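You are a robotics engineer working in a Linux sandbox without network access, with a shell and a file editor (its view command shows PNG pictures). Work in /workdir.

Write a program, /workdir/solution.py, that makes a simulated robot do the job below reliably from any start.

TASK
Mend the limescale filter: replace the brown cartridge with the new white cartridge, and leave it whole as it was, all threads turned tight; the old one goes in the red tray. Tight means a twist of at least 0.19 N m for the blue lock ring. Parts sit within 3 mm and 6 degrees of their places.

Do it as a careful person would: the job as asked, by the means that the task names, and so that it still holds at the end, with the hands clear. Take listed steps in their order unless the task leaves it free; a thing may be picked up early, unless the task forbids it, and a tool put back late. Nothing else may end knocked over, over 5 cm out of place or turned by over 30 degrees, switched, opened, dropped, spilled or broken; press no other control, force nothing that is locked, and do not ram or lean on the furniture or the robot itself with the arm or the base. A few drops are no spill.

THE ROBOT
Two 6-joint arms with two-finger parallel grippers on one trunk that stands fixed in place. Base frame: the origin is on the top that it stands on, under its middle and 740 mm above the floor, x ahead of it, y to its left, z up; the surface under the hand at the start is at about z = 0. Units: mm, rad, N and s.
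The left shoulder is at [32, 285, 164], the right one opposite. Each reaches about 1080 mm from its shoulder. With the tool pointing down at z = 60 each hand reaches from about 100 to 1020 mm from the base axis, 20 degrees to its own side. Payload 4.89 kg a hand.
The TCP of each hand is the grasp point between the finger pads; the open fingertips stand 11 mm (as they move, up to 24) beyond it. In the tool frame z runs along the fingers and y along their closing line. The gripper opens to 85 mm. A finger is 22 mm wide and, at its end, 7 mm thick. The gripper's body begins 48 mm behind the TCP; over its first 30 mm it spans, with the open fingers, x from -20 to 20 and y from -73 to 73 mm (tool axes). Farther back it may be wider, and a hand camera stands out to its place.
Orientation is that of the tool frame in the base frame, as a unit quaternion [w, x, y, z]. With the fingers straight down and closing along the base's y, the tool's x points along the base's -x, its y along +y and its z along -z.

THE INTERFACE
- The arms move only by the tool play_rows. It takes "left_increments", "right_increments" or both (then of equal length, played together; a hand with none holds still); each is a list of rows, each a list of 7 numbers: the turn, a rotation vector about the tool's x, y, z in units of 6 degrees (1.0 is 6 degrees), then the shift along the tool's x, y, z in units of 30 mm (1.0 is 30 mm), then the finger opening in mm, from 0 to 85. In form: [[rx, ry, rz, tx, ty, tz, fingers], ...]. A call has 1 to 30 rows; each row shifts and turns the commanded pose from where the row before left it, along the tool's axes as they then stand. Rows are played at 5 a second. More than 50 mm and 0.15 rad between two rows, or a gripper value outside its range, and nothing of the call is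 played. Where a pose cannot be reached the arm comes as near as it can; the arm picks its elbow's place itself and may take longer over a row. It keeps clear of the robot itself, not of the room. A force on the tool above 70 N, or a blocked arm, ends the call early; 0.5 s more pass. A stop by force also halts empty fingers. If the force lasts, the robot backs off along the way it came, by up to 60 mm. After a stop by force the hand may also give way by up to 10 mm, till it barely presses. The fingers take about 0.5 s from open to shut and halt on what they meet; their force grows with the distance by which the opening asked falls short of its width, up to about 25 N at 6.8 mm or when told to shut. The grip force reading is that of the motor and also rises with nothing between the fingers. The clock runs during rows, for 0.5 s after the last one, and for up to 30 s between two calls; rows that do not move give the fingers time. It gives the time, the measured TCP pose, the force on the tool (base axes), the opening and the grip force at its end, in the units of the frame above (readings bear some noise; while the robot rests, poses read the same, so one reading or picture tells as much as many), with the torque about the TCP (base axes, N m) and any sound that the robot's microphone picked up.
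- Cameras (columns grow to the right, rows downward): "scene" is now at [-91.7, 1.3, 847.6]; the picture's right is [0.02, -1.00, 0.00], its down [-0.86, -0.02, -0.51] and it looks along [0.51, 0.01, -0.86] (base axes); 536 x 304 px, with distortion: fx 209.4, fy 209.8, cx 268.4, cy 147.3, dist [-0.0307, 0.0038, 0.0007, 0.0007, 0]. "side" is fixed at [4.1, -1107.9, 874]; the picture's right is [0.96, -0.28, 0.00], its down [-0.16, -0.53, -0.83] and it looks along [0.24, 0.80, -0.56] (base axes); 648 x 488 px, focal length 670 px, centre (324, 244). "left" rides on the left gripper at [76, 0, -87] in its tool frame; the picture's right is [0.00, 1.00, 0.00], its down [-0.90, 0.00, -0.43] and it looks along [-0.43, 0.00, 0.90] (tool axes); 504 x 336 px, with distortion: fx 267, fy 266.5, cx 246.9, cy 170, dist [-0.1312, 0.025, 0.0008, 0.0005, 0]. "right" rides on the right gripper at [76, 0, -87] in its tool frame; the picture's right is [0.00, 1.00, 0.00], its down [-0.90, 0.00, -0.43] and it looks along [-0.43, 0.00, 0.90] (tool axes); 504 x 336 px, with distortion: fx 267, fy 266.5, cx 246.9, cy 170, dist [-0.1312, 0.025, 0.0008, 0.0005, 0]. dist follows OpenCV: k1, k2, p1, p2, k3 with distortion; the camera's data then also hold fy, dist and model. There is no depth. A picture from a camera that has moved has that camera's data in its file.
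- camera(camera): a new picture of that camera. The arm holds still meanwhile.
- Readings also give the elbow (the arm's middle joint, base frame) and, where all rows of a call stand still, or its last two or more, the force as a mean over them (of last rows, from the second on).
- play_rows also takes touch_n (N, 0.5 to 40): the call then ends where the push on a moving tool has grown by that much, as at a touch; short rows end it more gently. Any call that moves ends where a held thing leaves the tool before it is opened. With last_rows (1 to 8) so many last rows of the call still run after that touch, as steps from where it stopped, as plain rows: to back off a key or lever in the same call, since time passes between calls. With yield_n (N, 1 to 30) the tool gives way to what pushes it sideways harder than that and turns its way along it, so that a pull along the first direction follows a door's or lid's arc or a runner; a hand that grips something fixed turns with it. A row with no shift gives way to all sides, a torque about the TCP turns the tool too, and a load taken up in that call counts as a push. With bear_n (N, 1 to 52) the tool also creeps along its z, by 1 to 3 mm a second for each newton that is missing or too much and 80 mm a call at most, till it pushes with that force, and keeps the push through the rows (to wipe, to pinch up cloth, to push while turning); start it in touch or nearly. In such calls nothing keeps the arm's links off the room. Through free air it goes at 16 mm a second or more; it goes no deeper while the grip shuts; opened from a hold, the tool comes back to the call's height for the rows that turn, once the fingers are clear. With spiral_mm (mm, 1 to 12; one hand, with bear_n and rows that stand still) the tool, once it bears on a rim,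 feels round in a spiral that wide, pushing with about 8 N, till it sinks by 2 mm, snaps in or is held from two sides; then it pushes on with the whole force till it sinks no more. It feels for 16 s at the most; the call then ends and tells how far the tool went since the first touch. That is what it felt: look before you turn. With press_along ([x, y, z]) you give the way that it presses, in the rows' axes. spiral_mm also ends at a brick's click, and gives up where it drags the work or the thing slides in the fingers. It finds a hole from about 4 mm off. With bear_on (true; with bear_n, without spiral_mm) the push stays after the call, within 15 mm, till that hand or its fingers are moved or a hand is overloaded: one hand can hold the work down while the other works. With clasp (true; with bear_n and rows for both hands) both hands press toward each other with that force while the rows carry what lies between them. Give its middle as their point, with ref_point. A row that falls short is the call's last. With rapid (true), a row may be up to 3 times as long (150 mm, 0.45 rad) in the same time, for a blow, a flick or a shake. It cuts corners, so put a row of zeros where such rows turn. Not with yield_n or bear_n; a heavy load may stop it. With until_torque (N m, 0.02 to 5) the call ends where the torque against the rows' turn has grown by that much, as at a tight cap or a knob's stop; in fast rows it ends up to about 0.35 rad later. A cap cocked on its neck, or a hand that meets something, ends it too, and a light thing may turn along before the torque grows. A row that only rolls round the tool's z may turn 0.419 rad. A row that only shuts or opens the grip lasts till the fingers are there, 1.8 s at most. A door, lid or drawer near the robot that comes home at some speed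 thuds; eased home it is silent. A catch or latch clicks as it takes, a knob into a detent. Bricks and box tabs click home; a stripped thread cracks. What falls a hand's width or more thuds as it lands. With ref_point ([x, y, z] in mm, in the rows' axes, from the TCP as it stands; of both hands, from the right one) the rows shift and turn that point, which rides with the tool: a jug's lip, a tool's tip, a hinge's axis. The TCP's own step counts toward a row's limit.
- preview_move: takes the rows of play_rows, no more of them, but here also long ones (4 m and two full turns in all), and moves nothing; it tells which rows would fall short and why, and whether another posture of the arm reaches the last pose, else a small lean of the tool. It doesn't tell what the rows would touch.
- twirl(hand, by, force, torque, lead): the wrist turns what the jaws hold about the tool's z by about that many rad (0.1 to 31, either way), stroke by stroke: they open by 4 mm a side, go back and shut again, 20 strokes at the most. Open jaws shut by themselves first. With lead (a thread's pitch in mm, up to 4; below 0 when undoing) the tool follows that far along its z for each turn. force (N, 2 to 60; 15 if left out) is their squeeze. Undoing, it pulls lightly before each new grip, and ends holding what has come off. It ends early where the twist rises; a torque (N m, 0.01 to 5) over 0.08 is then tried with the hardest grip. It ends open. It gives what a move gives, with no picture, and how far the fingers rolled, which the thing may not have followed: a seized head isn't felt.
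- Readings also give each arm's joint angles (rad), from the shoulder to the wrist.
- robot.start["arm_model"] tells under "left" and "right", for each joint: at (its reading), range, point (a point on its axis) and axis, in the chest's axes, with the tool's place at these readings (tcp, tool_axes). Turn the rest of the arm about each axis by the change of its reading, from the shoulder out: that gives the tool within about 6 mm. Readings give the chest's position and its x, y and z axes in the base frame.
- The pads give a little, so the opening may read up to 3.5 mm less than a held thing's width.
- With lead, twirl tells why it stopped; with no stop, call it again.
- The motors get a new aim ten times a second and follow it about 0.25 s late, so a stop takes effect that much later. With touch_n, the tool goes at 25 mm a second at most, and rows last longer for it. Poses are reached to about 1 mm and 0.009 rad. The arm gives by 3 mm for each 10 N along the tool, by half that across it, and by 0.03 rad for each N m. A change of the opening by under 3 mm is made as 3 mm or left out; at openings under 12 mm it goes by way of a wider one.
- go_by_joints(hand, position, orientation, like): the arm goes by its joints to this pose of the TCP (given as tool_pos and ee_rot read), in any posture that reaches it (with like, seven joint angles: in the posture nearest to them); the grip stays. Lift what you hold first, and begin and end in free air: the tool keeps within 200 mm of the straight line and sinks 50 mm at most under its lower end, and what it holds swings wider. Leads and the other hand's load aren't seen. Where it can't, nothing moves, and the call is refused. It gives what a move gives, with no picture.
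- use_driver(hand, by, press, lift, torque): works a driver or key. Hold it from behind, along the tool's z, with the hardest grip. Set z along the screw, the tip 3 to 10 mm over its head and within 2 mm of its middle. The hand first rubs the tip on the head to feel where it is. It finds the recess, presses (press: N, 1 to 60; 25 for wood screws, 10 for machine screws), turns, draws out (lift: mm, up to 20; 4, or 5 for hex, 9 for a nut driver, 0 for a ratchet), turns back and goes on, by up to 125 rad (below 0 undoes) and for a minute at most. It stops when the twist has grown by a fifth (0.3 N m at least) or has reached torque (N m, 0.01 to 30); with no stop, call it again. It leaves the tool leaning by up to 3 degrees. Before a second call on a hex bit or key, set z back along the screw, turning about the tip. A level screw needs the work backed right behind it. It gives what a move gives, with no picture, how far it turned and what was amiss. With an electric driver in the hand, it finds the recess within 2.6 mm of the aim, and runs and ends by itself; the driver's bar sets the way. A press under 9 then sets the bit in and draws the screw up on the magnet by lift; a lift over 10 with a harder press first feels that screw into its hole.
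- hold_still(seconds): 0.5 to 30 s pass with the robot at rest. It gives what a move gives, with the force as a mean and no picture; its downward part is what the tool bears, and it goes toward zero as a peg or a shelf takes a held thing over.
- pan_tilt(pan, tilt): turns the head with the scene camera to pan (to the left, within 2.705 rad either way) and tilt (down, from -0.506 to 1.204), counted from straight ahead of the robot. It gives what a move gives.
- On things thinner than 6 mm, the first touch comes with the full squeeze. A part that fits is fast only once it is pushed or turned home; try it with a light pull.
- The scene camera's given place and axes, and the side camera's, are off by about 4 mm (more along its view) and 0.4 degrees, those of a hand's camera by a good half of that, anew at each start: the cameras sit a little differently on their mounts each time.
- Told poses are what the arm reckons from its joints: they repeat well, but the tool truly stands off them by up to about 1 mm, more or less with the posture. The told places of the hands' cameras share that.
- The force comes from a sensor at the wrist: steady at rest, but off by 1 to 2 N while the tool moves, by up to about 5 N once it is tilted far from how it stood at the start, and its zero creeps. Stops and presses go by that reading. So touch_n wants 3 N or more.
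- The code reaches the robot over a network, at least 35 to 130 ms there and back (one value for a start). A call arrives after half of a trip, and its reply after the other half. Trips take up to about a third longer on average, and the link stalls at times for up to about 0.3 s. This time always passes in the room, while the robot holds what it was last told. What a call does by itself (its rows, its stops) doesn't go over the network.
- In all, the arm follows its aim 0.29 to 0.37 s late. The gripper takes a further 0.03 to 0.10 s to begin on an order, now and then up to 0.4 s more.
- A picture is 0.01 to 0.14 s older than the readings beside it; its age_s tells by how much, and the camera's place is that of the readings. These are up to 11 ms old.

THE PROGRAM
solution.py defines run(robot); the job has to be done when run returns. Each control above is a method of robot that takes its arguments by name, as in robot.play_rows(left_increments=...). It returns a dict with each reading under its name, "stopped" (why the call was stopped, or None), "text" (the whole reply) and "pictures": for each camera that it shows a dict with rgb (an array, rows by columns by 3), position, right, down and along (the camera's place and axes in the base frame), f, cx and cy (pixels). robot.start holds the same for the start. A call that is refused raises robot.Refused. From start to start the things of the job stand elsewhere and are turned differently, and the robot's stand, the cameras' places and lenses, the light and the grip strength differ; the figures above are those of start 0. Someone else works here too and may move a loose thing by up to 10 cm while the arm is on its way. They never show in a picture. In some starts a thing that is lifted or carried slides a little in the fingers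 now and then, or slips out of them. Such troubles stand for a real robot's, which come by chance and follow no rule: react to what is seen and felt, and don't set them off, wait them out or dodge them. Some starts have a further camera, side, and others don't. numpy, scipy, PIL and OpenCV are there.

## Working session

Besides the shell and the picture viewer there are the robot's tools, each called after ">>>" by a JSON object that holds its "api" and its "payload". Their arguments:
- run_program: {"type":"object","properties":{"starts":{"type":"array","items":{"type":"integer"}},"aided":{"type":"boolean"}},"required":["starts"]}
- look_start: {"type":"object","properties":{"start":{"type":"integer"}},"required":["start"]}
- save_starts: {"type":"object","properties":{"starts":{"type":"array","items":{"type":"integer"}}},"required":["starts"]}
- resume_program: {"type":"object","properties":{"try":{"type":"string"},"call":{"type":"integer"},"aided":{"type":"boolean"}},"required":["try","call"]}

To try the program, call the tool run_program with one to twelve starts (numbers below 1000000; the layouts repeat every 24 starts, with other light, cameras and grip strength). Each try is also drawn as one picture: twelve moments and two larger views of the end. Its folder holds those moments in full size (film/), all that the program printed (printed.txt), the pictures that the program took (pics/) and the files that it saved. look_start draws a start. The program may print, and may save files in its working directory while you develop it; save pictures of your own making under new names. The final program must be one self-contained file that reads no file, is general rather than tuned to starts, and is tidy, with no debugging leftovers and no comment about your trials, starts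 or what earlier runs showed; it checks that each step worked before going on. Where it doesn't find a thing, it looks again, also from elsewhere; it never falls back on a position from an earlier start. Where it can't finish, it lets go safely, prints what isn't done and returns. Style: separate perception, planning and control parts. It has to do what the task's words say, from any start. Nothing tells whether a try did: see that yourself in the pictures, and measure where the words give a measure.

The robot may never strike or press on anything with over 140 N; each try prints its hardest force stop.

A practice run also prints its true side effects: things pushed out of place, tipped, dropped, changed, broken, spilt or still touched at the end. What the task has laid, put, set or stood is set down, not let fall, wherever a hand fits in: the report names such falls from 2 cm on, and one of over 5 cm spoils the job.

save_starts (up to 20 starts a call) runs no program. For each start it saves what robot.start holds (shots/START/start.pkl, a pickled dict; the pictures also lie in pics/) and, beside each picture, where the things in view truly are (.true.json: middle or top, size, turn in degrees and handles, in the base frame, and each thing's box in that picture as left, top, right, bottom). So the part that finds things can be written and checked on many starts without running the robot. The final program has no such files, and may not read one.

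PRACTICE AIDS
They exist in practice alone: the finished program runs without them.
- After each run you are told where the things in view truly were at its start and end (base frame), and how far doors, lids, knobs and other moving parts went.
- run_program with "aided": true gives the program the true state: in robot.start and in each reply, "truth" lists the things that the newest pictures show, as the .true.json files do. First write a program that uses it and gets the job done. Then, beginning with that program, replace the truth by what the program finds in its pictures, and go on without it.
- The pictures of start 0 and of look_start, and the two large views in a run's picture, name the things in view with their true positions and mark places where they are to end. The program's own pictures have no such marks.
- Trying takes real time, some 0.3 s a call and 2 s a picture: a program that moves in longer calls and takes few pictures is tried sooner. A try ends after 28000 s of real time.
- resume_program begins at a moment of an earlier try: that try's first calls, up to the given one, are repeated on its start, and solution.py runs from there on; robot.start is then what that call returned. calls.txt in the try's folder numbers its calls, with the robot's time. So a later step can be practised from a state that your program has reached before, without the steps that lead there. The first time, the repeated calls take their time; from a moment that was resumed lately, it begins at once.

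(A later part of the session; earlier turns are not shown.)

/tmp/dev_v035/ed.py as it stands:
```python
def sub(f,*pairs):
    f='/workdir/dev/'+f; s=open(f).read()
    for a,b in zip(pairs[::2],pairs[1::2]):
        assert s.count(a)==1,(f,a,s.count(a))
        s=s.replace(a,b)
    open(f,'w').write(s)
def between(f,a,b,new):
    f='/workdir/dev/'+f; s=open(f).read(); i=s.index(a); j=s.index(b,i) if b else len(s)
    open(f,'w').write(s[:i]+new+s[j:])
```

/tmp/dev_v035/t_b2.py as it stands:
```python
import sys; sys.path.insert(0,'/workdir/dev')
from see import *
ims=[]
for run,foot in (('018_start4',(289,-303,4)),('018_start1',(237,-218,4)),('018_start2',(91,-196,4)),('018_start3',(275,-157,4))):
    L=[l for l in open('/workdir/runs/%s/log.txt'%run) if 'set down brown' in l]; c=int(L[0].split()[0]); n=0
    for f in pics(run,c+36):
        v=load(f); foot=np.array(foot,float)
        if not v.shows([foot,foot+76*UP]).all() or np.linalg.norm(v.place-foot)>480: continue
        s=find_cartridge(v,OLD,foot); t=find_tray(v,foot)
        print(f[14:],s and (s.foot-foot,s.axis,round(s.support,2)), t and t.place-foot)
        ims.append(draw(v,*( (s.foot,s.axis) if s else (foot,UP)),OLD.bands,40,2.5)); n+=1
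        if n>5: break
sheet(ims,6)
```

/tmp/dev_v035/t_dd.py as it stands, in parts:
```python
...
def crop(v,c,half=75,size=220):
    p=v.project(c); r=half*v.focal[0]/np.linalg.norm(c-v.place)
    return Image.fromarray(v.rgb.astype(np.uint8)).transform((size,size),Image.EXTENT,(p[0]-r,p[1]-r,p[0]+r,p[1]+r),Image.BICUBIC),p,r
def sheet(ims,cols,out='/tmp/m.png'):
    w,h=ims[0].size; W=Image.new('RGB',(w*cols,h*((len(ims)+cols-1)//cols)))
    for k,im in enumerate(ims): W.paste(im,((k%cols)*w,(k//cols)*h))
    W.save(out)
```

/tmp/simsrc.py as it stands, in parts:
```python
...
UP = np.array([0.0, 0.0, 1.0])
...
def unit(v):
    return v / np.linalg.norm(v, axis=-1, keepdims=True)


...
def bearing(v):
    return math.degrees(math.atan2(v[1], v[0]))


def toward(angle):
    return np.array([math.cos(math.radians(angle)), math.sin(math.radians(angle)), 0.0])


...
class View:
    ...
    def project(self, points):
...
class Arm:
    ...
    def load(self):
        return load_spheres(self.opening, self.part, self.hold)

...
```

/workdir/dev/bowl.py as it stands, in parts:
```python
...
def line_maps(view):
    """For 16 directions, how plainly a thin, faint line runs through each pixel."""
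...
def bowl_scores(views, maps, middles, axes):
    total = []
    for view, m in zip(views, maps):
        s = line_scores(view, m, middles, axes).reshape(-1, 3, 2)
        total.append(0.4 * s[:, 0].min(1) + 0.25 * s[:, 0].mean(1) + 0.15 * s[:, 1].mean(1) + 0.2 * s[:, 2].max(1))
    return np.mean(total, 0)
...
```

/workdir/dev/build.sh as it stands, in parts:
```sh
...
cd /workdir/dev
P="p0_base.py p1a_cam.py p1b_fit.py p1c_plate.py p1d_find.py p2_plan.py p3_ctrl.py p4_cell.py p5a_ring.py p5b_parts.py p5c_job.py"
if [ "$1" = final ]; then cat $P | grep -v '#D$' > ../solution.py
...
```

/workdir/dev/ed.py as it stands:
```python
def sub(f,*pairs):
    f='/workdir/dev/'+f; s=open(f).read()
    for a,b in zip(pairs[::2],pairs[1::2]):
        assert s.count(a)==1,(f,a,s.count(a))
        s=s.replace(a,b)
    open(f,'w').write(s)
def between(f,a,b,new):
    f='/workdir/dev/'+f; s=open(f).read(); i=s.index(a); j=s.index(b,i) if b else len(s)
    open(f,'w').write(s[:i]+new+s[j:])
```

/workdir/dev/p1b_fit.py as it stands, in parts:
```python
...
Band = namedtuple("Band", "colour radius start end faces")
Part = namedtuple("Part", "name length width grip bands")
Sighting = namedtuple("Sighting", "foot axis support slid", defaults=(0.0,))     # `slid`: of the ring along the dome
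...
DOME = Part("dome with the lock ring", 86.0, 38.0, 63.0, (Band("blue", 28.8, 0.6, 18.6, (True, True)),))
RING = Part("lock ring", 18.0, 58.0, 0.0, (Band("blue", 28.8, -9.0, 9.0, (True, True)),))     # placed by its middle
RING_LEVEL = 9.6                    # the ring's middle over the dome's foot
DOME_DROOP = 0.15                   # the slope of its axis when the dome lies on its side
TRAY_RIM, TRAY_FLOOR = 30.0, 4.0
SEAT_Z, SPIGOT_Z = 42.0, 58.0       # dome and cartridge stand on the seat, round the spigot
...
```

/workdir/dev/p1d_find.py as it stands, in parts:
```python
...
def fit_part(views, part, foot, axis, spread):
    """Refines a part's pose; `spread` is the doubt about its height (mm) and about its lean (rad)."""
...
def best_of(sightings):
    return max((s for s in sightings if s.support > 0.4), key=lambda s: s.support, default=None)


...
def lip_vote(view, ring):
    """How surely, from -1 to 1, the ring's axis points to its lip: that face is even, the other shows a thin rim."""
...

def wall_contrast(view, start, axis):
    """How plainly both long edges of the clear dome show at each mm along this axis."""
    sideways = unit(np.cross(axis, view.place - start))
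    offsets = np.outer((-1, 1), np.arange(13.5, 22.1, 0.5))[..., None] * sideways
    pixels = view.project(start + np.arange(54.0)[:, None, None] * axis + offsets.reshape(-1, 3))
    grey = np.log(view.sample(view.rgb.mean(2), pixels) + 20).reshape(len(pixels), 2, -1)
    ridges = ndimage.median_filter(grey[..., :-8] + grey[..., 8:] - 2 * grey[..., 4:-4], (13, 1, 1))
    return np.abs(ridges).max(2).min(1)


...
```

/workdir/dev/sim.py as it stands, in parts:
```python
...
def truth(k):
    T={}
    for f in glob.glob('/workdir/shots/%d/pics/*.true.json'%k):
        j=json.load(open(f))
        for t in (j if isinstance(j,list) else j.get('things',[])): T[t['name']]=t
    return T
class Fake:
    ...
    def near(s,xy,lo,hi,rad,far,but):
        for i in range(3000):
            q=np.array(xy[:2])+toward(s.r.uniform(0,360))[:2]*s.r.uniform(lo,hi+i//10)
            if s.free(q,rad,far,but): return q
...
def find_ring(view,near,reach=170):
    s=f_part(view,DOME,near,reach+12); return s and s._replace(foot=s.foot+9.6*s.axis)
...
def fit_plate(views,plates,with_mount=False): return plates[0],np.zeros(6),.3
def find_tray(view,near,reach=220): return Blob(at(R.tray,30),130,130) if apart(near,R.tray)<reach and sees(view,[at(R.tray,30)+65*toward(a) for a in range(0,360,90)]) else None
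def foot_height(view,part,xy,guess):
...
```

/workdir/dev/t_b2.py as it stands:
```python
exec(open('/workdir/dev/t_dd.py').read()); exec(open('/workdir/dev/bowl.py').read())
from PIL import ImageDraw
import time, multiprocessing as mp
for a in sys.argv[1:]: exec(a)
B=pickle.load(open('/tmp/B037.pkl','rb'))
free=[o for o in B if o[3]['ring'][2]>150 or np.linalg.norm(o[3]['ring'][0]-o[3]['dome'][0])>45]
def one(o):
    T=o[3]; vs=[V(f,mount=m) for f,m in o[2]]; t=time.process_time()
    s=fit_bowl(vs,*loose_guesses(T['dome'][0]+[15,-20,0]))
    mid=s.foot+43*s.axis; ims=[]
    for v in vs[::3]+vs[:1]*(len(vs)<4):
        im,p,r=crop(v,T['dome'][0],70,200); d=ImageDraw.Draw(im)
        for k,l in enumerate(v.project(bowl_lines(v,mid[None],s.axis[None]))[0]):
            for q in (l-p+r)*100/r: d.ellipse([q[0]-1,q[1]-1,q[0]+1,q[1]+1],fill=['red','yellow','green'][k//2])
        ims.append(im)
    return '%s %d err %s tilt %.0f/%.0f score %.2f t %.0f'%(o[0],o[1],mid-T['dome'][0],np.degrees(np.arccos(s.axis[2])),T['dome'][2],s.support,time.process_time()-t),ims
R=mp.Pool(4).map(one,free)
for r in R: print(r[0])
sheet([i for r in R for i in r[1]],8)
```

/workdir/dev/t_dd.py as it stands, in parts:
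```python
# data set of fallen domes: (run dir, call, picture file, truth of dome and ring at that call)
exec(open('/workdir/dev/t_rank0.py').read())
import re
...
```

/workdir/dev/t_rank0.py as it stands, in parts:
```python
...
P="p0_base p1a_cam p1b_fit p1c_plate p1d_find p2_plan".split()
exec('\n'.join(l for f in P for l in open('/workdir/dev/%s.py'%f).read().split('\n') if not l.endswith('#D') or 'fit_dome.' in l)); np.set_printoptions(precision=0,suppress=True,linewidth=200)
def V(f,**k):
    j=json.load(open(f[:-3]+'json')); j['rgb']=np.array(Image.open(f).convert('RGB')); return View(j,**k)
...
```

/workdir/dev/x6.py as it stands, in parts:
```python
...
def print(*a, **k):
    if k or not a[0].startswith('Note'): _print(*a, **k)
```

View /tmp/m.png

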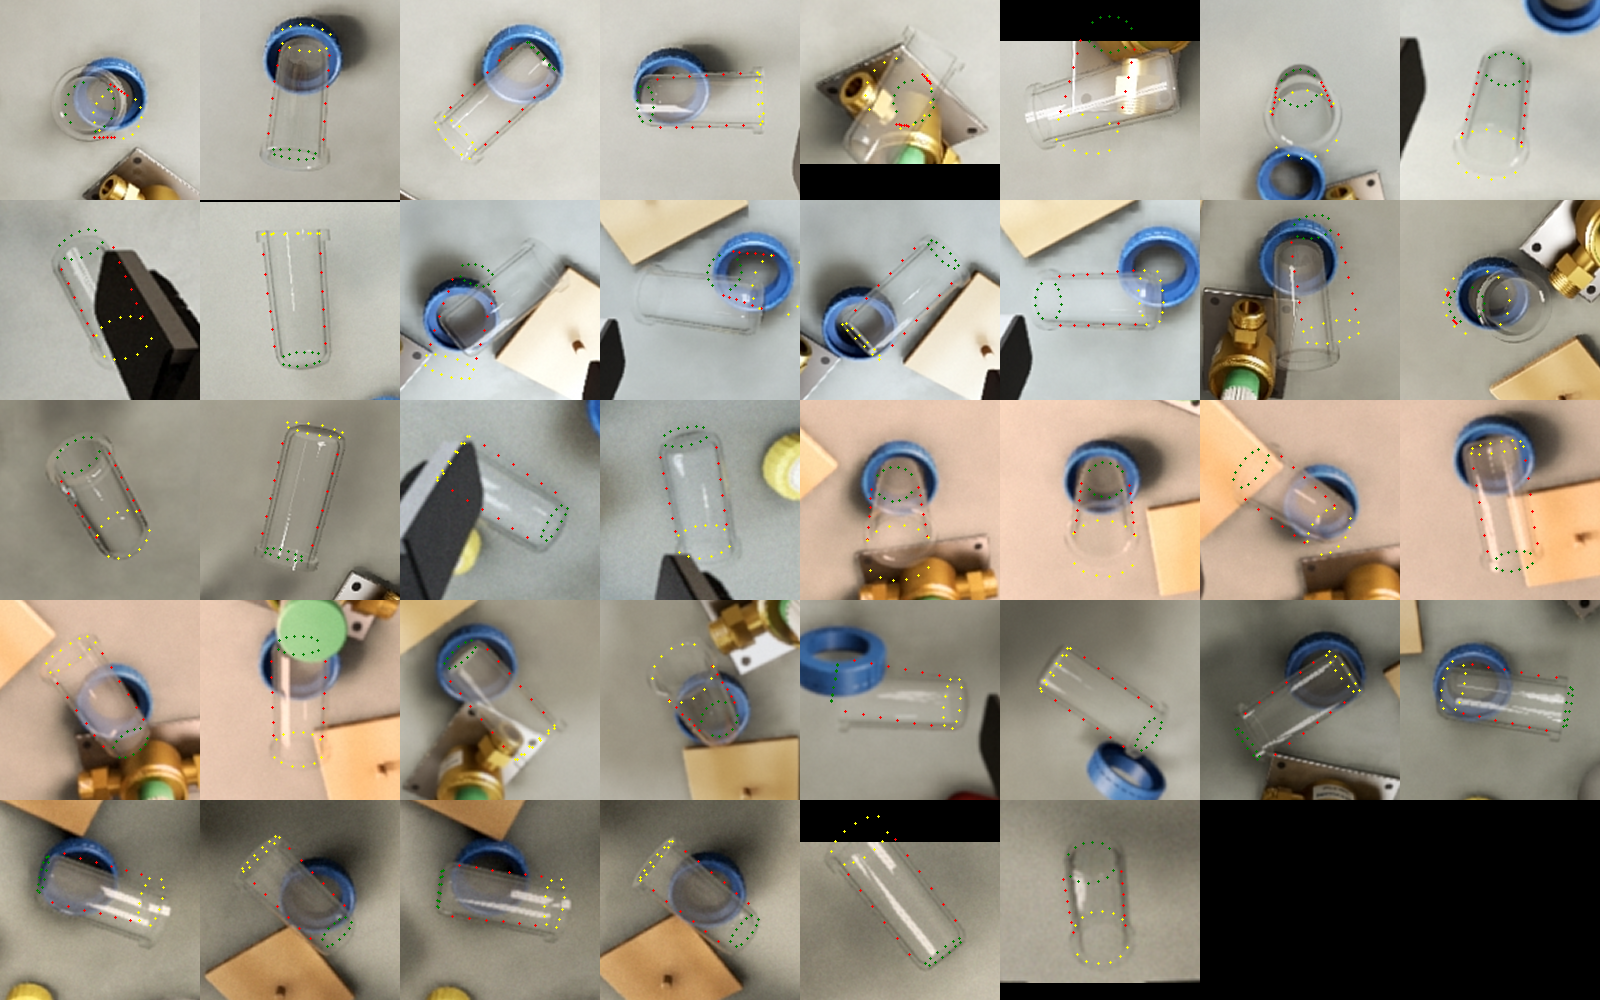

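```bash
cd /workdir/dev && cat > t_b3.py <<'E'
exec(open('/workdir/dev/t_dd.py').read()); exec(open('/workdir/dev/bowl.py').read())
B=pickle.load(open('/tmp/B037.pkl','rb'))
out=[]; ims=[]; acc=[]
for o in B:
    T=o[3]; vs=[V(f,mount=m) for f,m in o[2]]; maps=[ndimage.maximum_filter(line_maps(v),(1,3,3)) for v in vs]
    t=np.radians(T['dome'][2]); axes=np.array([np.sin(t)*toward(a)+np.cos(t)*UP for a in np.arange(0,360,1.)])
    d=T['ring'][0]-T['dome'][0]
    sc=bowl_scores(vs,maps,np.tile(T['dome'][0],(360,1)),axes); ax=axes[sc.argmax()]
    out.append(o+(ax,)); print(o[0],o[1],'tilt',T['dome'][2],T['ring'][2],'score %.2f'%sc.max(),'ring along %.0f off %.0f'%(d@ax,np.linalg.norm(np.cross(d,ax))))
    if T['ring'][2]>150 or np.linalg.norm(d)>45:
      for v in vs:
        s=unit(v.place-T['dome'][0])
        if abs(s@ax)<0.45:
            side=unit(np.cross(ax,s)); g=T['dome'][0]+np.arange(-55,55,.5)[:,None,None]*ax+np.arange(-32,32,.5)[None,:,None]*side
            im=cv2.remap(v.rgb,v.project(g).astype(np.float32),None,cv2.INTER_CUBIC); m=np.median(im)
            ims.append(Image.fromarray(np.clip((im-m)*3+140,0,255).astype(np.uint8)))
pickle.dump(out,open('/tmp/B2.pkl','wb')); sheet(ims,12)
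E
python3 t_b3.py
```

```text
037120 418 tilt 100.0 101.0 score 0.46 ring along -19 off 2
037120 461 tilt 0.0 0.0 score 0.53 ring along -33 off 1
037121 388 tilt 99.0 90.0 score 0.62 ring along -30 off 1
037121 441 tilt 98.0 95.0 score 0.63 ring along -33 off 3
037121 476 tilt 1.0 1.0 score 0.51 ring along -33 off 2
037121 522 tilt 100.0 90.0 score 0.64 ring along -22 off 1
037121 569 tilt 1.0 1.0 score 0.54 ring along -34 off 1
037121 623 tilt 153.0 180.0 score 0.55 ring along 39 off 2
037121 666 tilt 98.0 94.0 score 0.59 ring along -32 off 2
037121 703 tilt 1.0 1.0 score 0.56 ring along -33 off 2
037121 856 tilt 106.0 180.0 score 0.58 ring along 27 off 20
037121 906 tilt 58.0 90.0 score 0.39 ring along -112 off 107
037122 457 tilt 101.0 90.0 score 0.59 ring along -19 off 1
037122 508 tilt 99.0 90.0 score 0.59 ring along -28 off 2
037122 548 tilt 1.0 1.0 score 0.55 ring along -33 off 1
037122 600 tilt 86.0 90.0 score 0.64 ring along 37 off 3
037122 652 tilt 180.0 174.0 score 0.65 ring along 31 off 80
037122 697 tilt 92.0 174.0 score 0.50 ring along 104 off 58
037123 433 tilt 71.0 180.0 score 0.51 ring along 27 off 37
037123 473 tilt 73.0 180.0 score 0.54 ring along 34 off 36
037124 444 tilt 99.0 90.0 score 0.62 ring along -29 off 1
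037124 489 tilt 0.0 0.0 score 0.64 ring along -33 off 1
037124 533 tilt 101.0 90.0 score 0.64 ring along -20 off 1
037124 576 tilt 0.0 0.0 score 0.60 ring along -33 off 2
037125 614 tilt 85.0 90.0 score 0.55 ring along 25 off 1
037127 380 tilt 153.0 180.0 score 0.44 ring along 39 off 4
037127 428 tilt 93.0 90.0 score 0.62 ring along -113 off 50
037128 410 tilt 98.0 91.0 score 0.57 ring along -30 off 0
037128 453 tilt 0.0 0.0 score 0.56 ring along -33 off 2
037128 511 tilt 93.0 180.0 score 0.60 ring along 18 off 114
037130 397 tilt 0.0 0.0 score 0.50 ring along -33 off 0
037130 452 tilt 180.0 180.0 score 0.39 ring along 34 off 0
037130 502 tilt 98.0 90.0 score 0.67 ring along -30 off 0
037130 590 tilt 0.0 0.0 score 0.54 ring along -33 off 2
037130 705 tilt 114.0 180.0 score 0.56 ring along 30 off 16
037130 747 tilt 99.0 180.0 score 0.55 ring along 21 off 23
037131 538 tilt 86.0 90.0 score 0.61 ring along 29 off 1
037132 357 tilt 0.0 0.0 score 0.58 ring along -33 off 1
037132 405 tilt 103.0 103.0 score 0.56 ring along -8 off 1
037132 446 tilt 1.0 1.0 score 0.66 ring along -33 off 3
037132 488 tilt 0.0 0.0 score 0.61 ring along -33 off 2
037132 541 tilt 119.0 180.0 score 0.58 ring along 33 off 14
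037132 592 tilt 93.0 90.0 score 0.72 ring along -48 off 34
037143 371 tilt 101.0 91.0 score 0.52 ring along -17 off 0
037143 445 tilt 0.0 0.0 score 0.68 ring along -33 off 2
037143 555 tilt 105.0 180.0 score 0.62 ring along 26 off 20
037143 600 tilt 95.0 180.0 score 0.48 ring along 19 off 26
037143 653 tilt 90.0 180.0 score 0.50 ring along -9 off 28
037143 706 tilt 93.0 90.0 score 0.49 ring along 166 off 17
```

View /tmp/m.png

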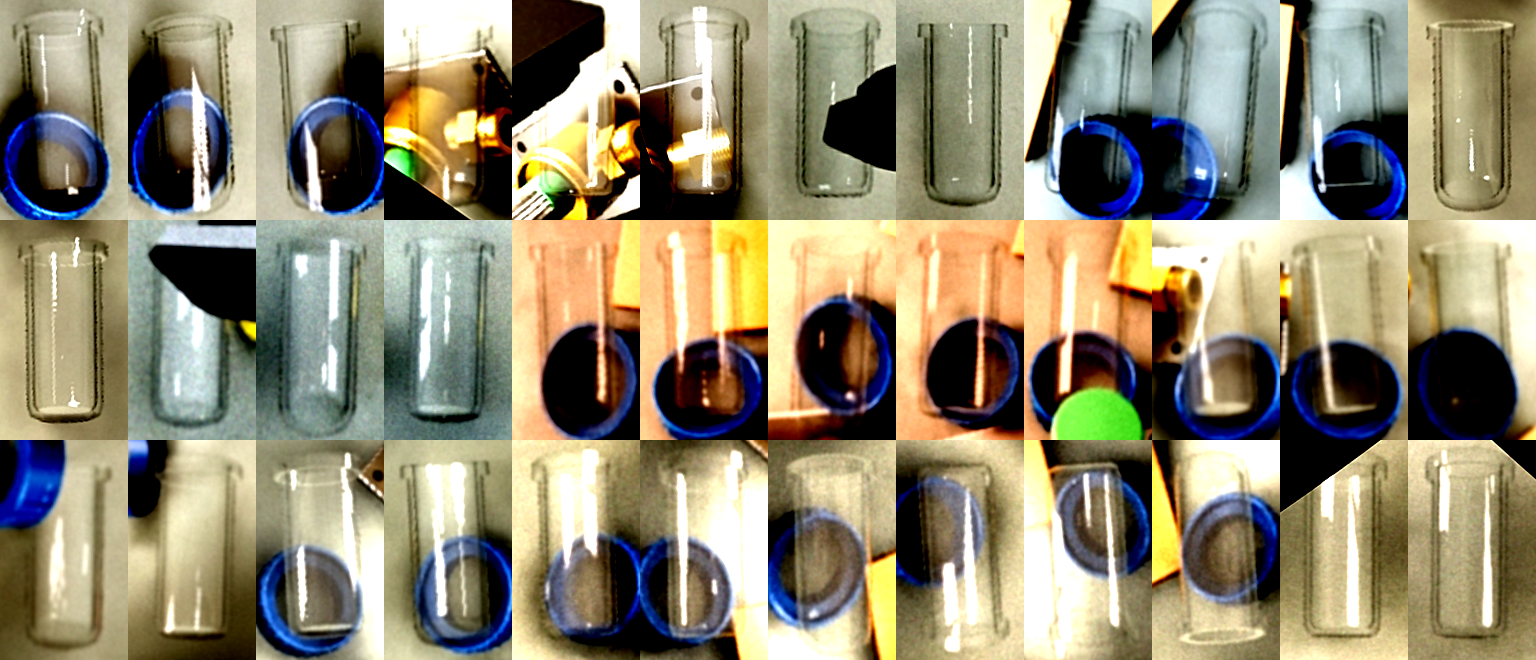

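```bash
cd /workdir/dev && cat > bowl.py <<'E'
SIG=1.7; NOISE=4.0; LEN=13; DARK=0.0; RAD=17.0; BOLD=0.6; END=0.6; MINW=0.6; OUT=0.0; COUNT=40000
def line_maps(view):
    """For 16 directions, how plainly a thin, faint, dark line runs through each pixel."""
    grey = np.log(view.rgb.mean(2) + 20)
    xx, xy, yy = (ndimage.gaussian_filter(grey - ndimage.gaussian_filter(grey, 5.0), SIG, order) for order in ((0, 2), (1, 1), (2, 0)))
    plain = view.clear & (cv2.morphologyEx(grey, cv2.MORPH_GRADIENT, np.ones((7, 7))) < BOLD)
    maps = []
    for way in map(toward, np.arange(16) * 11.25):
        bend = way[1] ** 2 * xx - 2 * way[0] * way[1] * xy + way[0] ** 2 * yy
        bend = np.clip(bend / (NOISE * np.median(np.abs(xx + yy))), -1, 1) * plain
        y, x = np.mgrid[-LEN//2+1:LEN//2+1, -LEN//2+1:LEN//2+1]
        stroke = np.maximum(1 - np.abs(y * way[0] - x * way[1]), 0) * (np.hypot(x, y) < LEN/2)
        maps.append(cv2.filter2D(bend, -1, stroke / stroke.sum()))
    maps = np.array(maps, np.float32)
    maps = np.maximum(maps - DARK * np.abs(np.roll(maps, 8, 0)), 0)
    maps[:, [0,-1]] = 0; maps[:, :, [0,-1]] = 0
    return maps
LEVELS = np.array([-50, -33, -22, -11, 0, 11, 22, 33, 50.0])
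def bowl_lines(view, middles, axes):
    side = unit(np.cross(axes, view.place - middles))
    return (middles[:, None] + np.array([[-RAD], [RAD]]) * side[:, None])[:, :, None] + LEVELS[:, None] * axes[:, None, None]
def bowl_scores(views, maps, middles, axes):
    total = []
    for view, m in zip(views, maps):
        pixels = view.project(bowl_lines(view, middles, axes))
        along = (pixels[:, :, -1:] - pixels[:, :, :1]) @ (1, 1j)
        x, y = np.clip(pixels.round().astype(int), 0, (view.width - 1, view.height - 1)).transpose(3, 0, 1, 2)
        s = m[np.round(np.angle(along) * 16 / np.pi).astype(int) % 16, y, x] @ np.where(np.abs(LEVELS) < 43, 1.0, -END) / 7
        total.append((MINW * s.min(1) + (1 - MINW) * s.mean(1)) * np.minimum(np.abs(along[:, 0, 0]) / 60.0, 1.0))
    return np.mean(total, 0)
def fit_bowl(views, middles, axes):
    random = np.random.default_rng(0)
    poses = np.hstack([middles, 40.0 * axes])
    sharp = [line_maps(view) for view in views]
    for size, keep, spread in ((9, 1500, 4.0), (5, 600, 3.0), (3, 200, 2.0), (1, 80, 1.5), (1, 30, 1.0), (1, 10, 0.6), (1, 1, 0.0)):
        maps = [ndimage.maximum_filter(m, (1 + 2 * (size > 5), size, size), mode="wrap") for m in sharp]
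        scores = np.concatenate([bowl_scores(views, maps, part[:, :3], unit(part[:, 3:])) for part in np.array_split(poses, len(poses) // 5000 + 1)])
        best = poses[np.argsort(-scores)[:keep]]
        poses = np.repeat(best, max(10, 3000 // keep), 0)
        poses[:, :3] += poses[:, 3:] * random.normal(0.0, spread / 15.0, (len(poses), 1))
        poses = np.vstack([best, poses + random.normal(0.0, spread, poses.shape) * random.random((len(poses), 1))])
    axis = unit(best[0, 3:])
    return Sighting(best[0, :3] - 43.0 * axis, axis, scores.max())
def loose_guesses(near, reach=55.0):
    random = np.random.default_rng(1); count=COUNT
    axes = unit(random.normal(size=(count, 3)))
    low = 43.0 * np.abs(axes[:, 2]) + 14.0 * np.hypot(axes[:, 0], axes[:, 1])
    return np.column_stack([near[:2] + random.uniform(-reach, reach, (count, 2)), low + random.uniform(0, 24, count)*(1-axes[:, 2]**2)]), axes
E
cat > t_b2.py <<'E'
exec(open('/workdir/dev/t_dd.py').read()); exec(open('/workdir/dev/bowl.py').read())
from PIL import ImageDraw
import time, multiprocessing as mp
ALL=0; VERB=0
for a in sys.argv[1:]: exec(a)
cv2.setNumThreads(0)
B=pickle.load(open('/tmp/B2.pkl','rb'))
free=[o for o in B if (o[3]['ring'][2]>150 or np.linalg.norm(o[3]['ring'][0]-o[3]['dome'][0])>45)!=ALL]
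def one(o):
    T=o[3]; vs=[V(f,mount=m) for f,m in o[2]]; t=time.process_time()
    s=fit_bowl(vs,*loose_guesses(T['dome'][0]+[15,-20,0])); ax=o[5]
    mid=s.foot+43*s.axis; e=mid-T['dome'][0]; ang=np.degrees(np.arccos(min(1,abs(s.axis@ax)))); off=np.linalg.norm(np.cross(e,ax))
    return '%s %d err %s along %.0f off %.0f ang %.0f tilt %.0f score %.2f t %.0f'%(o[0],o[1],e,e@ax,off,ang,T['dome'][2],s.support,time.process_time()-t),(abs(e@ax),off,ang)
R=mp.Pool(2).map(one,free)
for r in R:
    if VERB: print(r[0])
E=np.array([r[1] for r in R]); ok=(E<(12,7,10)).all(1)
print(sys.argv[1:],'ok',ok.sum(),'of',len(E),'mean',E[ok].mean(0).round(1).tolist(),'bad',[r[0][3:10] for r,k in zip(R,ok) if not k])
E
export OMP_NUM_THREADS=1; python3 t_b2.py VERB=1; for a in DARK=0.7 SIG=1.4 NOISE=7 BOLD=0.35 BOLD=1.0 LEN=19 MINW=1.0 ; do python3 t_b2.py $a; done
```

```text
037121 623 err [-2. -1.  7.] along -6 off 5 ang 10 tilt 153 score 0.42 t 2
037121 856 err [-8.  2.  2.] along -8 off 2 ang 3 tilt 106 score 0.52 t 2
037121 906 err [-2. -3.  1.] along 3 off 2 ang 2 tilt 58 score 0.41 t 2
037122 652 err [-0. -0. -3.] along 3 off 1 ang 1 tilt 180 score 0.58 t 2
037122 697 err [ 0.  4. -3.] along 1 off 4 ang 1 tilt 92 score 0.48 t 2
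037123 433 err [-1. -1. -3.] along -0 off 3 ang 13 tilt 71 score 0.43 t 2
037123 473 err [-2.  9. -3.] along -10 off 0 ang 1 tilt 73 score 0.55 t 2
037127 380 err [1. 3. 9.] along -6 off 7 ang 14 tilt 153 score 0.39 t 2
037127 428 err [ 0. -3. -0.] along 2 off 2 ang 2 tilt 93 score 0.65 t 2
037128 511 err [ 2. -4. -1.] along 4 off 2 ang 2 tilt 93 score 0.62 t 2
037130 452 err [-4. -0.  1.] along -1 off 4 ang 6 tilt 180 score 0.41 t 2
037130 705 err [ 2. 13.  3.] along -13 off 3 ang 2 tilt 114 score 0.56 t 2
037130 747 err [ 1.  3. -3.] along -3 off 3 ang 15 tilt 99 score 0.51 t 2
037132 541 err [ 4. -7.  2.] along -8 off 2 ang 13 tilt 119 score 0.48 t 2
037132 592 err [ 1. -2.  2.] along 2 off 2 ang 2 tilt 93 score 0.72 t 2
037143 555 err [ 3.  2. -1.] along 2 off 3 ang 5 tilt 105 score 0.49 t 2
037143 600 err [  6.  -5. -23.] along -5 off 24 ang 18 tilt 95 score 0.34 t 2
037143 653 err [  4. -13.  -5.] along 14 off 5 ang 20 tilt 90 score 0.35 t 2
037143 706 err [2. 1. 3.] along -2 off 3 ang 6 tilt 93 score 0.54 t 2
['VERB=1'] ok 11 of 19 mean [3.3, 2.4, 2.8] bad ['121 623', '123 433', '127 380', '130 705', '130 747', '132 541', '143 600', '143 653']
['DARK=0.7'] ok 12 of 19 mean [3.8, 2.5, 4.1] bad ['121 623', '121 906', '123 433', '127 380', '130 747', '132 541', '143 600']
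['SIG=1.4'] ok 12 of 19 mean [3.9, 2.9, 3.5] bad ['121 623', '121 856', '123 433', '130 705', '132 541', '143 600', '143 653']
['NOISE=7'] ok 12 of 19 mean [4.4, 2.5, 2.9] bad ['121 623', '123 433', '127 380', '130 747', '132 541', '143 600', '143 653']
['BOLD=0.35'] ok 8 of 19 mean [4.0, 2.5, 3.5] bad ['121 623', '121 906', '123 433', '123 473', '127 380', '130 705', '130 747', '132 541', '143 600', '143 653', '143 706']
['BOLD=1.0'] ok 12 of 19 mean [3.3, 2.4, 3.8] bad ['121 623', '127 380', '130 452', '130 705', '130 747', '132 541', '143 653']
['LEN=19'] ok 11 of 19 mean [3.6, 2.1, 3.2] bad ['121 623', '123 433', '127 380', '130 705', '130 747', '132 541', '143 600', '143 653']
['MINW=1.0'] ok 11 of 19 mean [4.3, 2.4, 3.8] bad ['121 623', '123 433', '127 380', '130 705', '130 747', '132 541', '143 600', '143 653']
```

```bash
cd /workdir/dev && export OMP_NUM_THREADS=1; for a in "DARK=0.7;BOLD=1.0" "DARK=0.7;BOLD=9" "DARK=0.5;BOLD=1.0;NOISE=7;SIG=1.5" "DARK=1.0;BOLD=1.0;NOISE=7;SIG=1.5;END=1.0"  "DARK=0.7;BOLD=9;NOISE=10;SIG=1.5;END=1.0" ; do python3 t_b2.py $a; done
cat > t_b4.py <<'E'
exec(open('/workdir/dev/t_dd.py').read()); exec(open('/workdir/dev/bowl.py').read())
import time, multiprocessing as mp
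for a in sys.argv[1:]: exec(a)
cv2.setNumThreads(0)
B=pickle.load(open('/tmp/B2.pkl','rb'))
free=[o for o in B if (o[3]['ring'][2]>150 or np.linalg.norm(o[3]['ring'][0]-o[3]['dome'][0])>45)]
_bs=bowl_scores
def one(o):
    global bowl_scores
    T=o[3]; vs=[V(f,mount=m) for f,m in o[2]]; c=T['dome'][0]
    bowl_scores=_bs; s=fit_bowl(vs,*loose_guesses(c+[15,-20,0],100))
    bowl_scores=lambda v,m,p,a:_bs(v,m,p,a)*(np.linalg.norm(p-c,axis=1)>75); f=fit_bowl(vs,*loose_guesses(T['ring'][0],130))
    return '%s %d true %.2f err %.0f false %.2f at %s'%(o[0],o[1],s.support,np.linalg.norm(s.foot+43*s.axis-c),f.support,f.foot+43*f.axis)
for r in mp.Pool(2).map(one,free): print(r)
E
python3 t_b4.py "DARK=0.7;BOLD=1.0;NOISE=6;SIG=1.5"
```

```text
['DARK=0.7;BOLD=1.0'] ok 13 of 19 mean [2.4, 2.5, 3.5] bad ['121 623', '127 380', '130 705', '130 747', '132 541', '143 653']
['DARK=0.7;BOLD=9'] ok 15 of 19 mean [3.1, 2.4, 4.8] bad ['121 623', '127 380', '143 600', '143 653']
['DARK=0.5;BOLD=1.0;NOISE=7;SIG=1.5'] ok 16 of 19 mean [2.9, 3.1, 4.8] bad ['127 380', '130 705', '143 653']
['DARK=1.0;BOLD=1.0;NOISE=7;SIG=1.5;END=1.0'] ok 14 of 19 mean [2.6, 2.8, 4.4] bad ['121 623', '127 380', '130 705', '143 600', '143 653']
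['DARK=0.7;BOLD=9;NOISE=10;SIG=1.5;END=1.0'] ok 17 of 19 mean [3.6, 2.7, 4.0] bad ['132 541', '143 600']
037121 623 true 0.36 err 8 false 0.23 at [294.  29.  19.]
037121 856 true 0.44 err 3 false 0.20 at [621.  45.  61.]
037121 906 true 0.37 err 4 false 0.29 at [391. 186.  23.]
037122 652 true 0.43 err 3 false 0.29 at [228.  20.  33.]
037122 697 true 0.42 err 5 false 0.25 at [264.  20.  50.]
037123 433 true 0.38 err 3 false 0.27 at [188.  65.  16.]
037123 473 true 0.51 err 6 false 0.26 at [187.  66.  14.]
037127 380 true 0.34 err 14 false 0.22 at [216.  55.  43.]
037127 428 true 0.54 err 2 false 0.24 at [332. -38.  30.]
037128 511 true 0.45 err 2 false 0.27 at [249.  44.  17.]
037130 452 true 0.32 err 6 false 0.25 at [265.  41.  21.]
037130 705 true 0.44 err 12 false 0.25 at [291.  23.  21.]
037130 747 true 0.42 err 3 false 0.25 at [282.   9.  40.]
037132 541 true 0.42 err 9 false 0.25 at [203. 121.  35.]
037132 592 true 0.53 err 3 false 0.22 at [268.  91.  30.]
037143 555 true 0.51 err 5 false 0.22 at [232. 107.  16.]
037143 600 true 0.35 err 103 false 0.35 at [207.  99.  23.]
037143 653 true 0.38 err 14 false 0.33 at [204. 102.  27.]
037143 706 true 0.41 err 5 false 0.21 at [327. -25.  31.]
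```

```bash
cd /workdir/dev && export OMP_NUM_THREADS=1; python3 - <<'E'
from ed import *
sub('bowl.py','np.array([[-RAD], [RAD]])','np.array([[-RAD], [RAD], [-ROUT], [ROUT]])',
"        total.append((MINW","        s = s[:, :2] - OUT * s[:, 2:]\n        total.append((MINW",
"SIG=1.7; NOISE=4.0; LEN=13; DARK=0.0; RAD=17.0; BOLD=0.6; END=0.6; MINW=0.6; OUT=0.0;","SIG=1.5; NOISE=10.0; LEN=13; DARK=0.7; RAD=17.0; BOLD=9; END=1.0; MINW=0.6; OUT=0.0; ROUT=24.0; RED=0;",
"        bend = np.clip(bend / (NOISE * np.median(np.abs(xx + yy))), -1, 1) * plain","        bend = bend / (NOISE * np.median(np.abs(xx + yy))); bend = (2 * bend / (1 + bend ** 2) if RED else np.clip(bend, -1, 1)) * plain")
s=open('t_b4.py').read()
s=s.replace("""    return '%s %d true %.2f err %.0f false %.2f at %s'%(o[0],o[1],s.support,np.linalg.norm(s.foot+43*s.axis-c),f.support,f.foot+43*f.axis)
for r in mp.Pool(2).map(one,free): print(r)""","""    return s.support*100,np.linalg.norm(s.foot+43*s.axis-c),f.support*100
print(sys.argv[1:]); print(np.array(mp.Pool(2).map(one,free)).T.astype(int))""")
open('t_b4.py','w').write(s)
E
for a in OUT=0 OUT=0.7 "OUT=0.7;RED=1" "OUT=0.5;RED=1;NOISE=20"; do python3 t_b4.py $a; done
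```

```text
['OUT=0']
[[ 33  44  35  36  32  37  47  33  47  29  40  43  37  45  44  47  35  32  32]
 [  2   4   4  11   6   2   6   5   4 140   3   4   3   8   3   4 106 118   5]
 [ 21  11  26  25  23  32  28  30  22  27  27  25  28  23  21  25  29  32  23]]
['OUT=0.7']
[[ 30  39  29  30  33  32  44  31  47  28  36  33  31  38  44  39  35  32  30]
 [ 12   3   8   5   6   3   3   8   6   3   4   8  35   8   3   4 106 117   4]
 [ 20  12  23  23  18  25  22  27  19  25  22  23  25  24  20  20  28  31  22]]
['OUT=0.7;RED=1']
[[26 36 27 33 39 27 41 25 47 44 28 37 38 29 50 42 34 30 38]
 [ 6  4  5  5  5 13  2 24  4  2  4 11  4  5  4  5 18  2  3]
 [18 12 19 26 20 23 22 18 17 19 23 19 20 16 19 20 25 26 23]]
['OUT=0.5;RED=1;NOISE=20']
[[ 25  37  28  30  29  30  41  29  42  27  27  30  28  32  38  39  32  30  29]
 [ 10   3   3   3   4   3   5  14   4   3   3   4   3   7   2   4 106 118   3]
 [ 18  11  19  22  17  21  19  24  18  20  20  20  23  20  18  27  31  28  20]]
```

```bash
cd /workdir/dev && mkdir -p v036a_parts && cp p*.py v036a_parts/ && python3 - <<'E'
from ed import *
between('p1d_find.py','def wall_contrast(','def find_tray(','''def line_maps(view):
    """For each of 16 directions, how plainly a thin and faint dark line runs through each pixel."""
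    grey = np.log(view.rgb.mean(2) + 20)
    grey -= ndimage.gaussian_filter(grey, 5.0)
    xx, xy, yy = (ndimage.gaussian_filter(grey, 1.5, order) for order in ((0, 2), (1, 1), (2, 0)))
    faint = 9.0 * np.median(np.abs(xx + yy))
    y, x = np.mgrid[-6:7, -6:7]
    maps = []
    for c, s, _ in map(toward, np.arange(16) * 11.25):
        bend = (s * s * xx - 2 * s * c * xy + c * c * yy) / faint
        stroke = np.maximum(1 - np.abs(c * y - s * x), 0) * (np.hypot(x, y) < 6.5)
        maps.append(cv2.filter2D(2 * bend / (1 + bend ** 2), -1, stroke / stroke.sum()))
    return np.maximum(maps - 0.7 * np.abs(np.roll(maps, 8, 0)), 0) * ndimage.binary_erosion(view.clear)


def wall_scores(views, maps, middles, axes):
    """For each of these poses of the clear dome, how well lines show along its two walls, and none round them."""
    levels, radii = np.array([-50, -33, -22, -11, 0, 11, 22, 33, 50]), np.array([-17, 17, -24, 24])
    scores = []
    for view, lines in zip(views, maps):
        sides = middles[:, None] + radii[:, None] * unit(np.cross(axes, view.place - middles))[:, None]
        pixels = view.project(sides[:, :, None] + levels[:, None] * axes[:, None, None])
        run = (pixels[:, :, -1:] - pixels[:, :, :1]) @ (1, 1j)
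        x, y = np.moveaxis(np.clip(pixels.round().astype(int), 0, (view.width - 1, view.height - 1)), 3, 0)
        seen = lines[np.round(np.angle(run) * 16 / np.pi).astype(int) % 16, y, x] @ np.sign(43 - np.abs(levels)) / 7
        walls = np.sort(seen[:, :2] - 0.5 * seen[:, 2:]) @ (0.8, 0.2)
        scores.append(walls * np.minimum(np.abs(run[:, 0, 0]) / 60.0, 1.0))
    return np.mean(scores, 0)


def find_bare_dome(views, near, head, reach=100.0, count=60000):
    """The clear dome around a place beside the head, or None. Which way round it lies is left open."""
    random = np.random.default_rng(0)
    axes = unit(random.normal(size=(count, 3)))
    level = np.hypot(axes[:, 0], axes[:, 1])
    heights = BARE.length / 2 * np.abs(axes[:, 2]) + level * (14.0 + level * random.uniform(0, 24, count))
    poses = np.column_stack([near[:2] + random.uniform(-reach, reach, (count, 2)), heights, 40.0 * axes])
    sharp = [line_maps(view) for view in views]
    for blur, keep, spread in ((9, 1500, 4.0), (5, 600, 3.0), (3, 200, 2.0), (1, 80, 1.5), (1, 30, 1.0), (1, 1, 0.0)):
        maps = [ndimage.maximum_filter(lines, (1 + blur // 4, blur, blur), mode="wrap") for lines in sharp]
        scores = wall_scores(views, maps, poses[:, :3], unit(poses[:, 3:])) * (np.hypot(*(poses[:, :2] - head).T) > 40)
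        best = poses[np.argsort(-scores)[:keep]]
        poses = np.repeat(best, max(10, 3000 // keep), 0)
        poses[:, :3] += poses[:, 3:] * random.normal(0.0, spread / 15.0, (len(poses), 1))
        poses = np.vstack([best, poses + random.normal(0.0, spread, poses.shape) * random.random((len(poses), 1))])
    axis = unit(best[0, 3:])
    find_bare_dome.last = best[0, :3], axis, scores.max()  #D
    return Sighting(best[0, :3] - BARE.length / 2 * axis, axis, scores.max()) if scores.max() > 0.26 else None


def fit_dome(views, ring):
    """The dome as its ring tells, from views from several sides. On a lying dome, the ring may have slid along."""
    ring = fit_part(views, RING, ring.foot, ring.axis, (3.0, 0.2))
    axis = math.copysign(1.0, sum(lip_vote(view, ring) for view in views)) * ring.axis
    if abs(axis[2]) > 0.9:
        axis = math.copysign(1.0, axis[2]) * UP
        return Sighting(ring.foot - RING_LEVEL * axis, axis, ring.support)
    slids, skews, slopes = np.array(list(itertools.product(range(0, 73, 2), range(-12, 13, 2), np.arange(-0.26, 0.2, 0.03)))).T
    axes = unit(np.array([toward(bearing(axis) + skew) for skew in skews]) + slopes[:, None] * UP)
    feet = ring.foot - (RING_LEVEL + slids[:, None]) * axes
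    best = wall_scores(views, [line_maps(view) for view in views], feet + DOME.length / 2 * axes, axes).argmax()
    return Sighting(feet[best], axes[best], ring.support, slids[best])


''')
sub('p1b_fit.py','''RING_LEVEL = 9.6 ''','''BARE = Part("bare dome", 86.0, 43.0, 82.0, (Band(None, 21.4, 79.0, 86.0, None),))     # upside down, held by its flange
RING_LEVEL = 9.6 ''','''DOME_DROOP = 0.15                   # the slope of its axis when the dome lies on its side
''','')
sub('t_rank0.py',"'fit_dome.' in l","'_dome.' in l")
E
grep -n DROOP p*.py sim.py; cat > t_b5.py <<'E'
exec(open('/workdir/dev/t_dd.py').read())
import time, multiprocessing as mp
cv2.setNumThreads(0)
B=pickle.load(open('/tmp/B2.pkl','rb'))
def one(o):
    T=o[3]; vs=[V(f,mount=m) for f,m in o[2]]; c=T['dome'][0]; ax=o[5]; t=time.process_time()
    if T['ring'][2]>150 or np.linalg.norm(T['ring'][0]-c)>45:
        head=np.array(truth(int(o[0][3:])%24)['limescale filter head']['centre'][:2])
        find_bare_dome(vs,c+[15,-20,0],head); m,a,s=find_bare_dome.last; e=m-c
        return 'bare %s %d along %.0f off %.0f ang %.0f score %.2f t %.1f'%(o[0],o[1],e@ax,np.linalg.norm(np.cross(e,ax)),np.degrees(np.arccos(min(1,abs(a@ax)))),s,time.process_time()-t)
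    if T['dome'][2]<20: return
    pairs=[(v,s) for v in vs for s in [find_ring(v,T['ring'][0],30)] if s]
    s=fit_dome([v for v,_ in pairs],best_of(s for _,s in pairs)); e=s.foot+43*s.axis-c
    return 'lying %s %d views %d slid %.0f/%.0f along %.0f off %.0f ang %.0f tilt %.0f/%.0f'%(o[0],o[1],len(pairs),s.slid,(T['ring'][0]-c)@ax+33.4,e@ax,np.linalg.norm(np.cross(e,ax)),np.degrees(np.arccos(min(1,s.axis@ax))),np.degrees(np.arccos(s.axis[2])),T['dome'][2])
for r in sorted(filter(None,mp.Pool(2).map(one,B))): print(r)
E
OMP_NUM_THREADS=1 python3 t_b5.py
```

```text
sim.py:54:        if part is DOME: a=unit(a-DOME_DROOP*UP); return at(xy,28.8)-unit(a*(1,1,0))*33-9.6*a,a
sim.py:97:                        if part is DOME: b=unit(b-DOME_DROOP*UP); s.parts[part]=(at(f+9.6*ax,28.8)-9.6*b,b)
bare 037121 623 along -7 off 3 ang 3 score 0.24 t 3.2
bare 037121 856 along 5 off 2 ang 5 score 0.34 t 3.2
bare 037121 906 along -6 off 2 ang 2 score 0.26 t 3.1
bare 037122 652 along 4 off 3 ang 1 score 0.33 t 3.2
bare 037122 697 along 3 off 5 ang 1 score 0.40 t 3.1
bare 037123 433 along -1 off 3 ang 13 score 0.29 t 3.1
bare 037123 473 along -3 off 2 ang 5 score 0.40 t 3.4
bare 037127 380 along -9 off 2 ang 5 score 0.25 t 3.1
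bare 037127 428 along 4 off 3 ang 8 score 0.42 t 3.3
bare 037128 511 along 3 off 2 ang 3 score 0.45 t 3.0
bare 037130 452 along -2 off 3 ang 5 score 0.29 t 3.2
bare 037130 705 along -18 off 3 ang 4 score 0.36 t 3.2
bare 037130 747 along -1 off 4 ang 10 score 0.36 t 3.0
bare 037132 541 along 3 off 5 ang 9 score 0.31 t 3.2
bare 037132 592 along 3 off 1 ang 4 score 0.52 t 3.1
bare 037143 555 along -4 off 2 ang 7 score 0.42 t 3.1
bare 037143 600 along -6 off 9 ang 17 score 0.35 t 3.3
bare 037143 653 along 6 off 14 ang 9 score 0.31 t 3.3
bare 037143 706 along -4 off 4 ang 6 score 0.41 t 2.8
lying 037120 418 views 4 slid 6/14 along 8 off 0 ang 3 tilt 103/100
lying 037121 388 views 4 slid 0/4 along 3 off 1 ang 1 tilt 98/99
lying 037121 441 views 4 slid 0/1 along 1 off 1 ang 2 tilt 100/98
lying 037121 522 views 4 slid 8/11 along 3 off 1 ang 2 tilt 98/100
lying 037121 666 views 4 slid 0/1 along 1 off 2 ang 3 tilt 100/98
lying 037122 457 views 4 slid 6/14 along 8 off 2 ang 2 tilt 103/101
lying 037122 508 views 4 slid 2/6 along 3 off 3 ang 1 tilt 100/99
lying 037122 600 views 4 slid 0/71 along 4 off 1 ang 174 tilt 98/86
lying 037124 444 views 4 slid 0/4 along 5 off 1 ang 1 tilt 98/99
lying 037124 533 views 4 slid 2/13 along 11 off 1 ang 1 tilt 100/101
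lying 037125 614 views 4 slid 72/59 along -14 off 0 ang 2 tilt 83/85
lying 037128 410 views 4 slid 2/3 along 2 off 2 ang 2 tilt 100/98
lying 037130 502 views 4 slid 0/3 along 2 off 1 ang 2 tilt 98/98
lying 037131 538 views 4 slid 66/63 along -4 off 0 ang 4 tilt 84/86
lying 037132 405 views 4 slid 22/26 along 4 off 1 ang 1 tilt 103/103
lying 037143 371 views 4 slid 6/16 along 11 off 2 ang 3 tilt 100/101
```

```bash
cd /workdir/dev && python3 - <<'E'
from ed import *
sub('p1d_find.py','''    levels, radii = np.array([-50, -33, -22, -11, 0, 11, 22, 33, 50]), np.array([-17, 17, -24, 24])
''','''    levels, radii = np.array([-47, -32, -21, -10, 0, 10, 21, 32, 47]), np.array([-17, 17, -24, 24])
    weights = np.array([-6, 6, 4, 3, 2, 3, 4, 6, -6]) / 28
''','@ np.sign(43 - np.abs(levels)) / 7','@ weights')
s=open('t_b5.py').read()
s=s.replace("tilt %.0f/%.0f'%(o[0]","tilt %.0f/%.0f %s'%(o[0]").replace("T['dome'][2])\nfor","T['dome'][2],['%.1f'%lip_vote(v,Sighting(T['ring'][0],unit(ax*(1,1,0)),0)) for v in vs])\nfor")
open('t_b5.py','w').write(s)
E
OMP_NUM_THREADS=1 python3 t_b5.py; cat > /tmp/v.py <<'E'
exec(open('/workdir/dev/t_dd.py').read())
B=pickle.load(open('/tmp/B2.pkl','rb'))
sheet([crop(V(f,mount=m),o[3]['dome'][0],70,280)[0] for o in B if (o[0][3:],o[1]) in (('122',600),('125',614),('131',538)) for f,m in o[2]],4)
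E
python3 /tmp/v.py
```

```text
bare 037121 623 along 1 off 3 ang 2 score 0.23 t 3.3
bare 037121 856 along 4 off 2 ang 5 score 0.32 t 3.3
bare 037121 906 along 0 off 3 ang 1 score 0.26 t 3.2
bare 037122 652 along 3 off 3 ang 4 score 0.32 t 3.1
bare 037122 697 along 2 off 6 ang 8 score 0.37 t 3.4
bare 037123 433 along -1 off 3 ang 13 score 0.28 t 3.1
bare 037123 473 along -4 off 1 ang 5 score 0.36 t 3.3
bare 037127 380 along 5 off 5 ang 10 score 0.23 t 3.0
bare 037127 428 along 1 off 2 ang 0 score 0.42 t 3.2
bare 037128 511 along -1 off 2 ang 2 score 0.47 t 3.0
bare 037130 452 along -4 off 3 ang 5 score 0.30 t 2.9
bare 037130 705 along -1 off 2 ang 10 score 0.36 t 3.1
bare 037130 747 along -3 off 4 ang 6 score 0.37 t 2.8
bare 037132 541 along 0 off 19 ang 20 score 0.32 t 2.8
bare 037132 592 along 3 off 1 ang 2 score 0.51 t 3.0
bare 037143 555 along -2 off 2 ang 6 score 0.43 t 3.1
bare 037143 600 along -8 off 17 ang 2 score 0.35 t 2.8
bare 037143 653 along 11 off 5 ang 14 score 0.30 t 3.1
bare 037143 706 along -4 off 5 ang 11 score 0.37 t 2.7
lying 037120 418 views 4 slid 2/14 along 12 off 0 ang 3 tilt 103/100 ['-0.0', '-1.0', '0.5', '0.0']
lying 037121 388 views 4 slid 4/4 along -1 off 1 ang 5 tilt 95/99 ['0.2', '0.9', '1.0', '0.0']
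lying 037121 441 views 4 slid 2/1 along -1 off 2 ang 4 tilt 96/98 ['0.6', '0.0', '1.0', '0.7']
lying 037121 522 views 4 slid 14/11 along -3 off 1 ang 6 tilt 95/100 ['0.4', '0.6', '0.0', '1.0']
lying 037121 666 views 4 slid 4/1 along -3 off 2 ang 3 tilt 98/98 ['0.0', '0.4', '0.3', '1.0']
lying 037122 457 views 4 slid 18/14 along -4 off 0 ang 4 tilt 98/101 ['0.9', '1.0', '0.0', '0.9']
lying 037122 508 views 4 slid 4/6 along 1 off 3 ang 1 tilt 98/99 ['-0.1', '0.5', '1.0', '-0.0']
lying 037122 600 views 4 slid 0/71 along 4 off 2 ang 176 tilt 93/86 ['-0.0', '-1.0', '-1.0', '0.0']
lying 037124 444 views 4 slid 4/4 along 1 off 2 ang 3 tilt 96/99 ['0.1', '0.4', '0.4', '0.0']
lying 037124 533 views 4 slid 12/13 along 1 off 1 ang 1 tilt 100/101 ['1.0', '-0.2', '0.0', '1.0']
lying 037125 614 views 4 slid 70/59 along -12 off 1 ang 1 tilt 84/85 ['-0.0', '-0.2', '-1.0', '0.0']
lying 037128 410 views 4 slid 4/3 along -0 off 2 ang 2 tilt 100/98 ['0.9', '0.0', '1.0', '0.6']
lying 037130 502 views 4 slid 2/3 along 0 off 0 ang 2 tilt 96/98 ['0.5', '0.1', '-0.0', '1.0']
lying 037131 538 views 4 slid 60/63 along 2 off 0 ang 4 tilt 84/86 ['0.0', '-1.0', '-0.4', '0.3']
lying 037132 405 views 4 slid 26/26 along 0 off 2 ang 1 tilt 103/103 ['0.2', '0.8', '1.0', '0.0']
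lying 037143 371 views 4 slid 20/16 along -4 off 2 ang 6 tilt 95/101 ['0.0', '1.0', '0.8', '-0.2']
```

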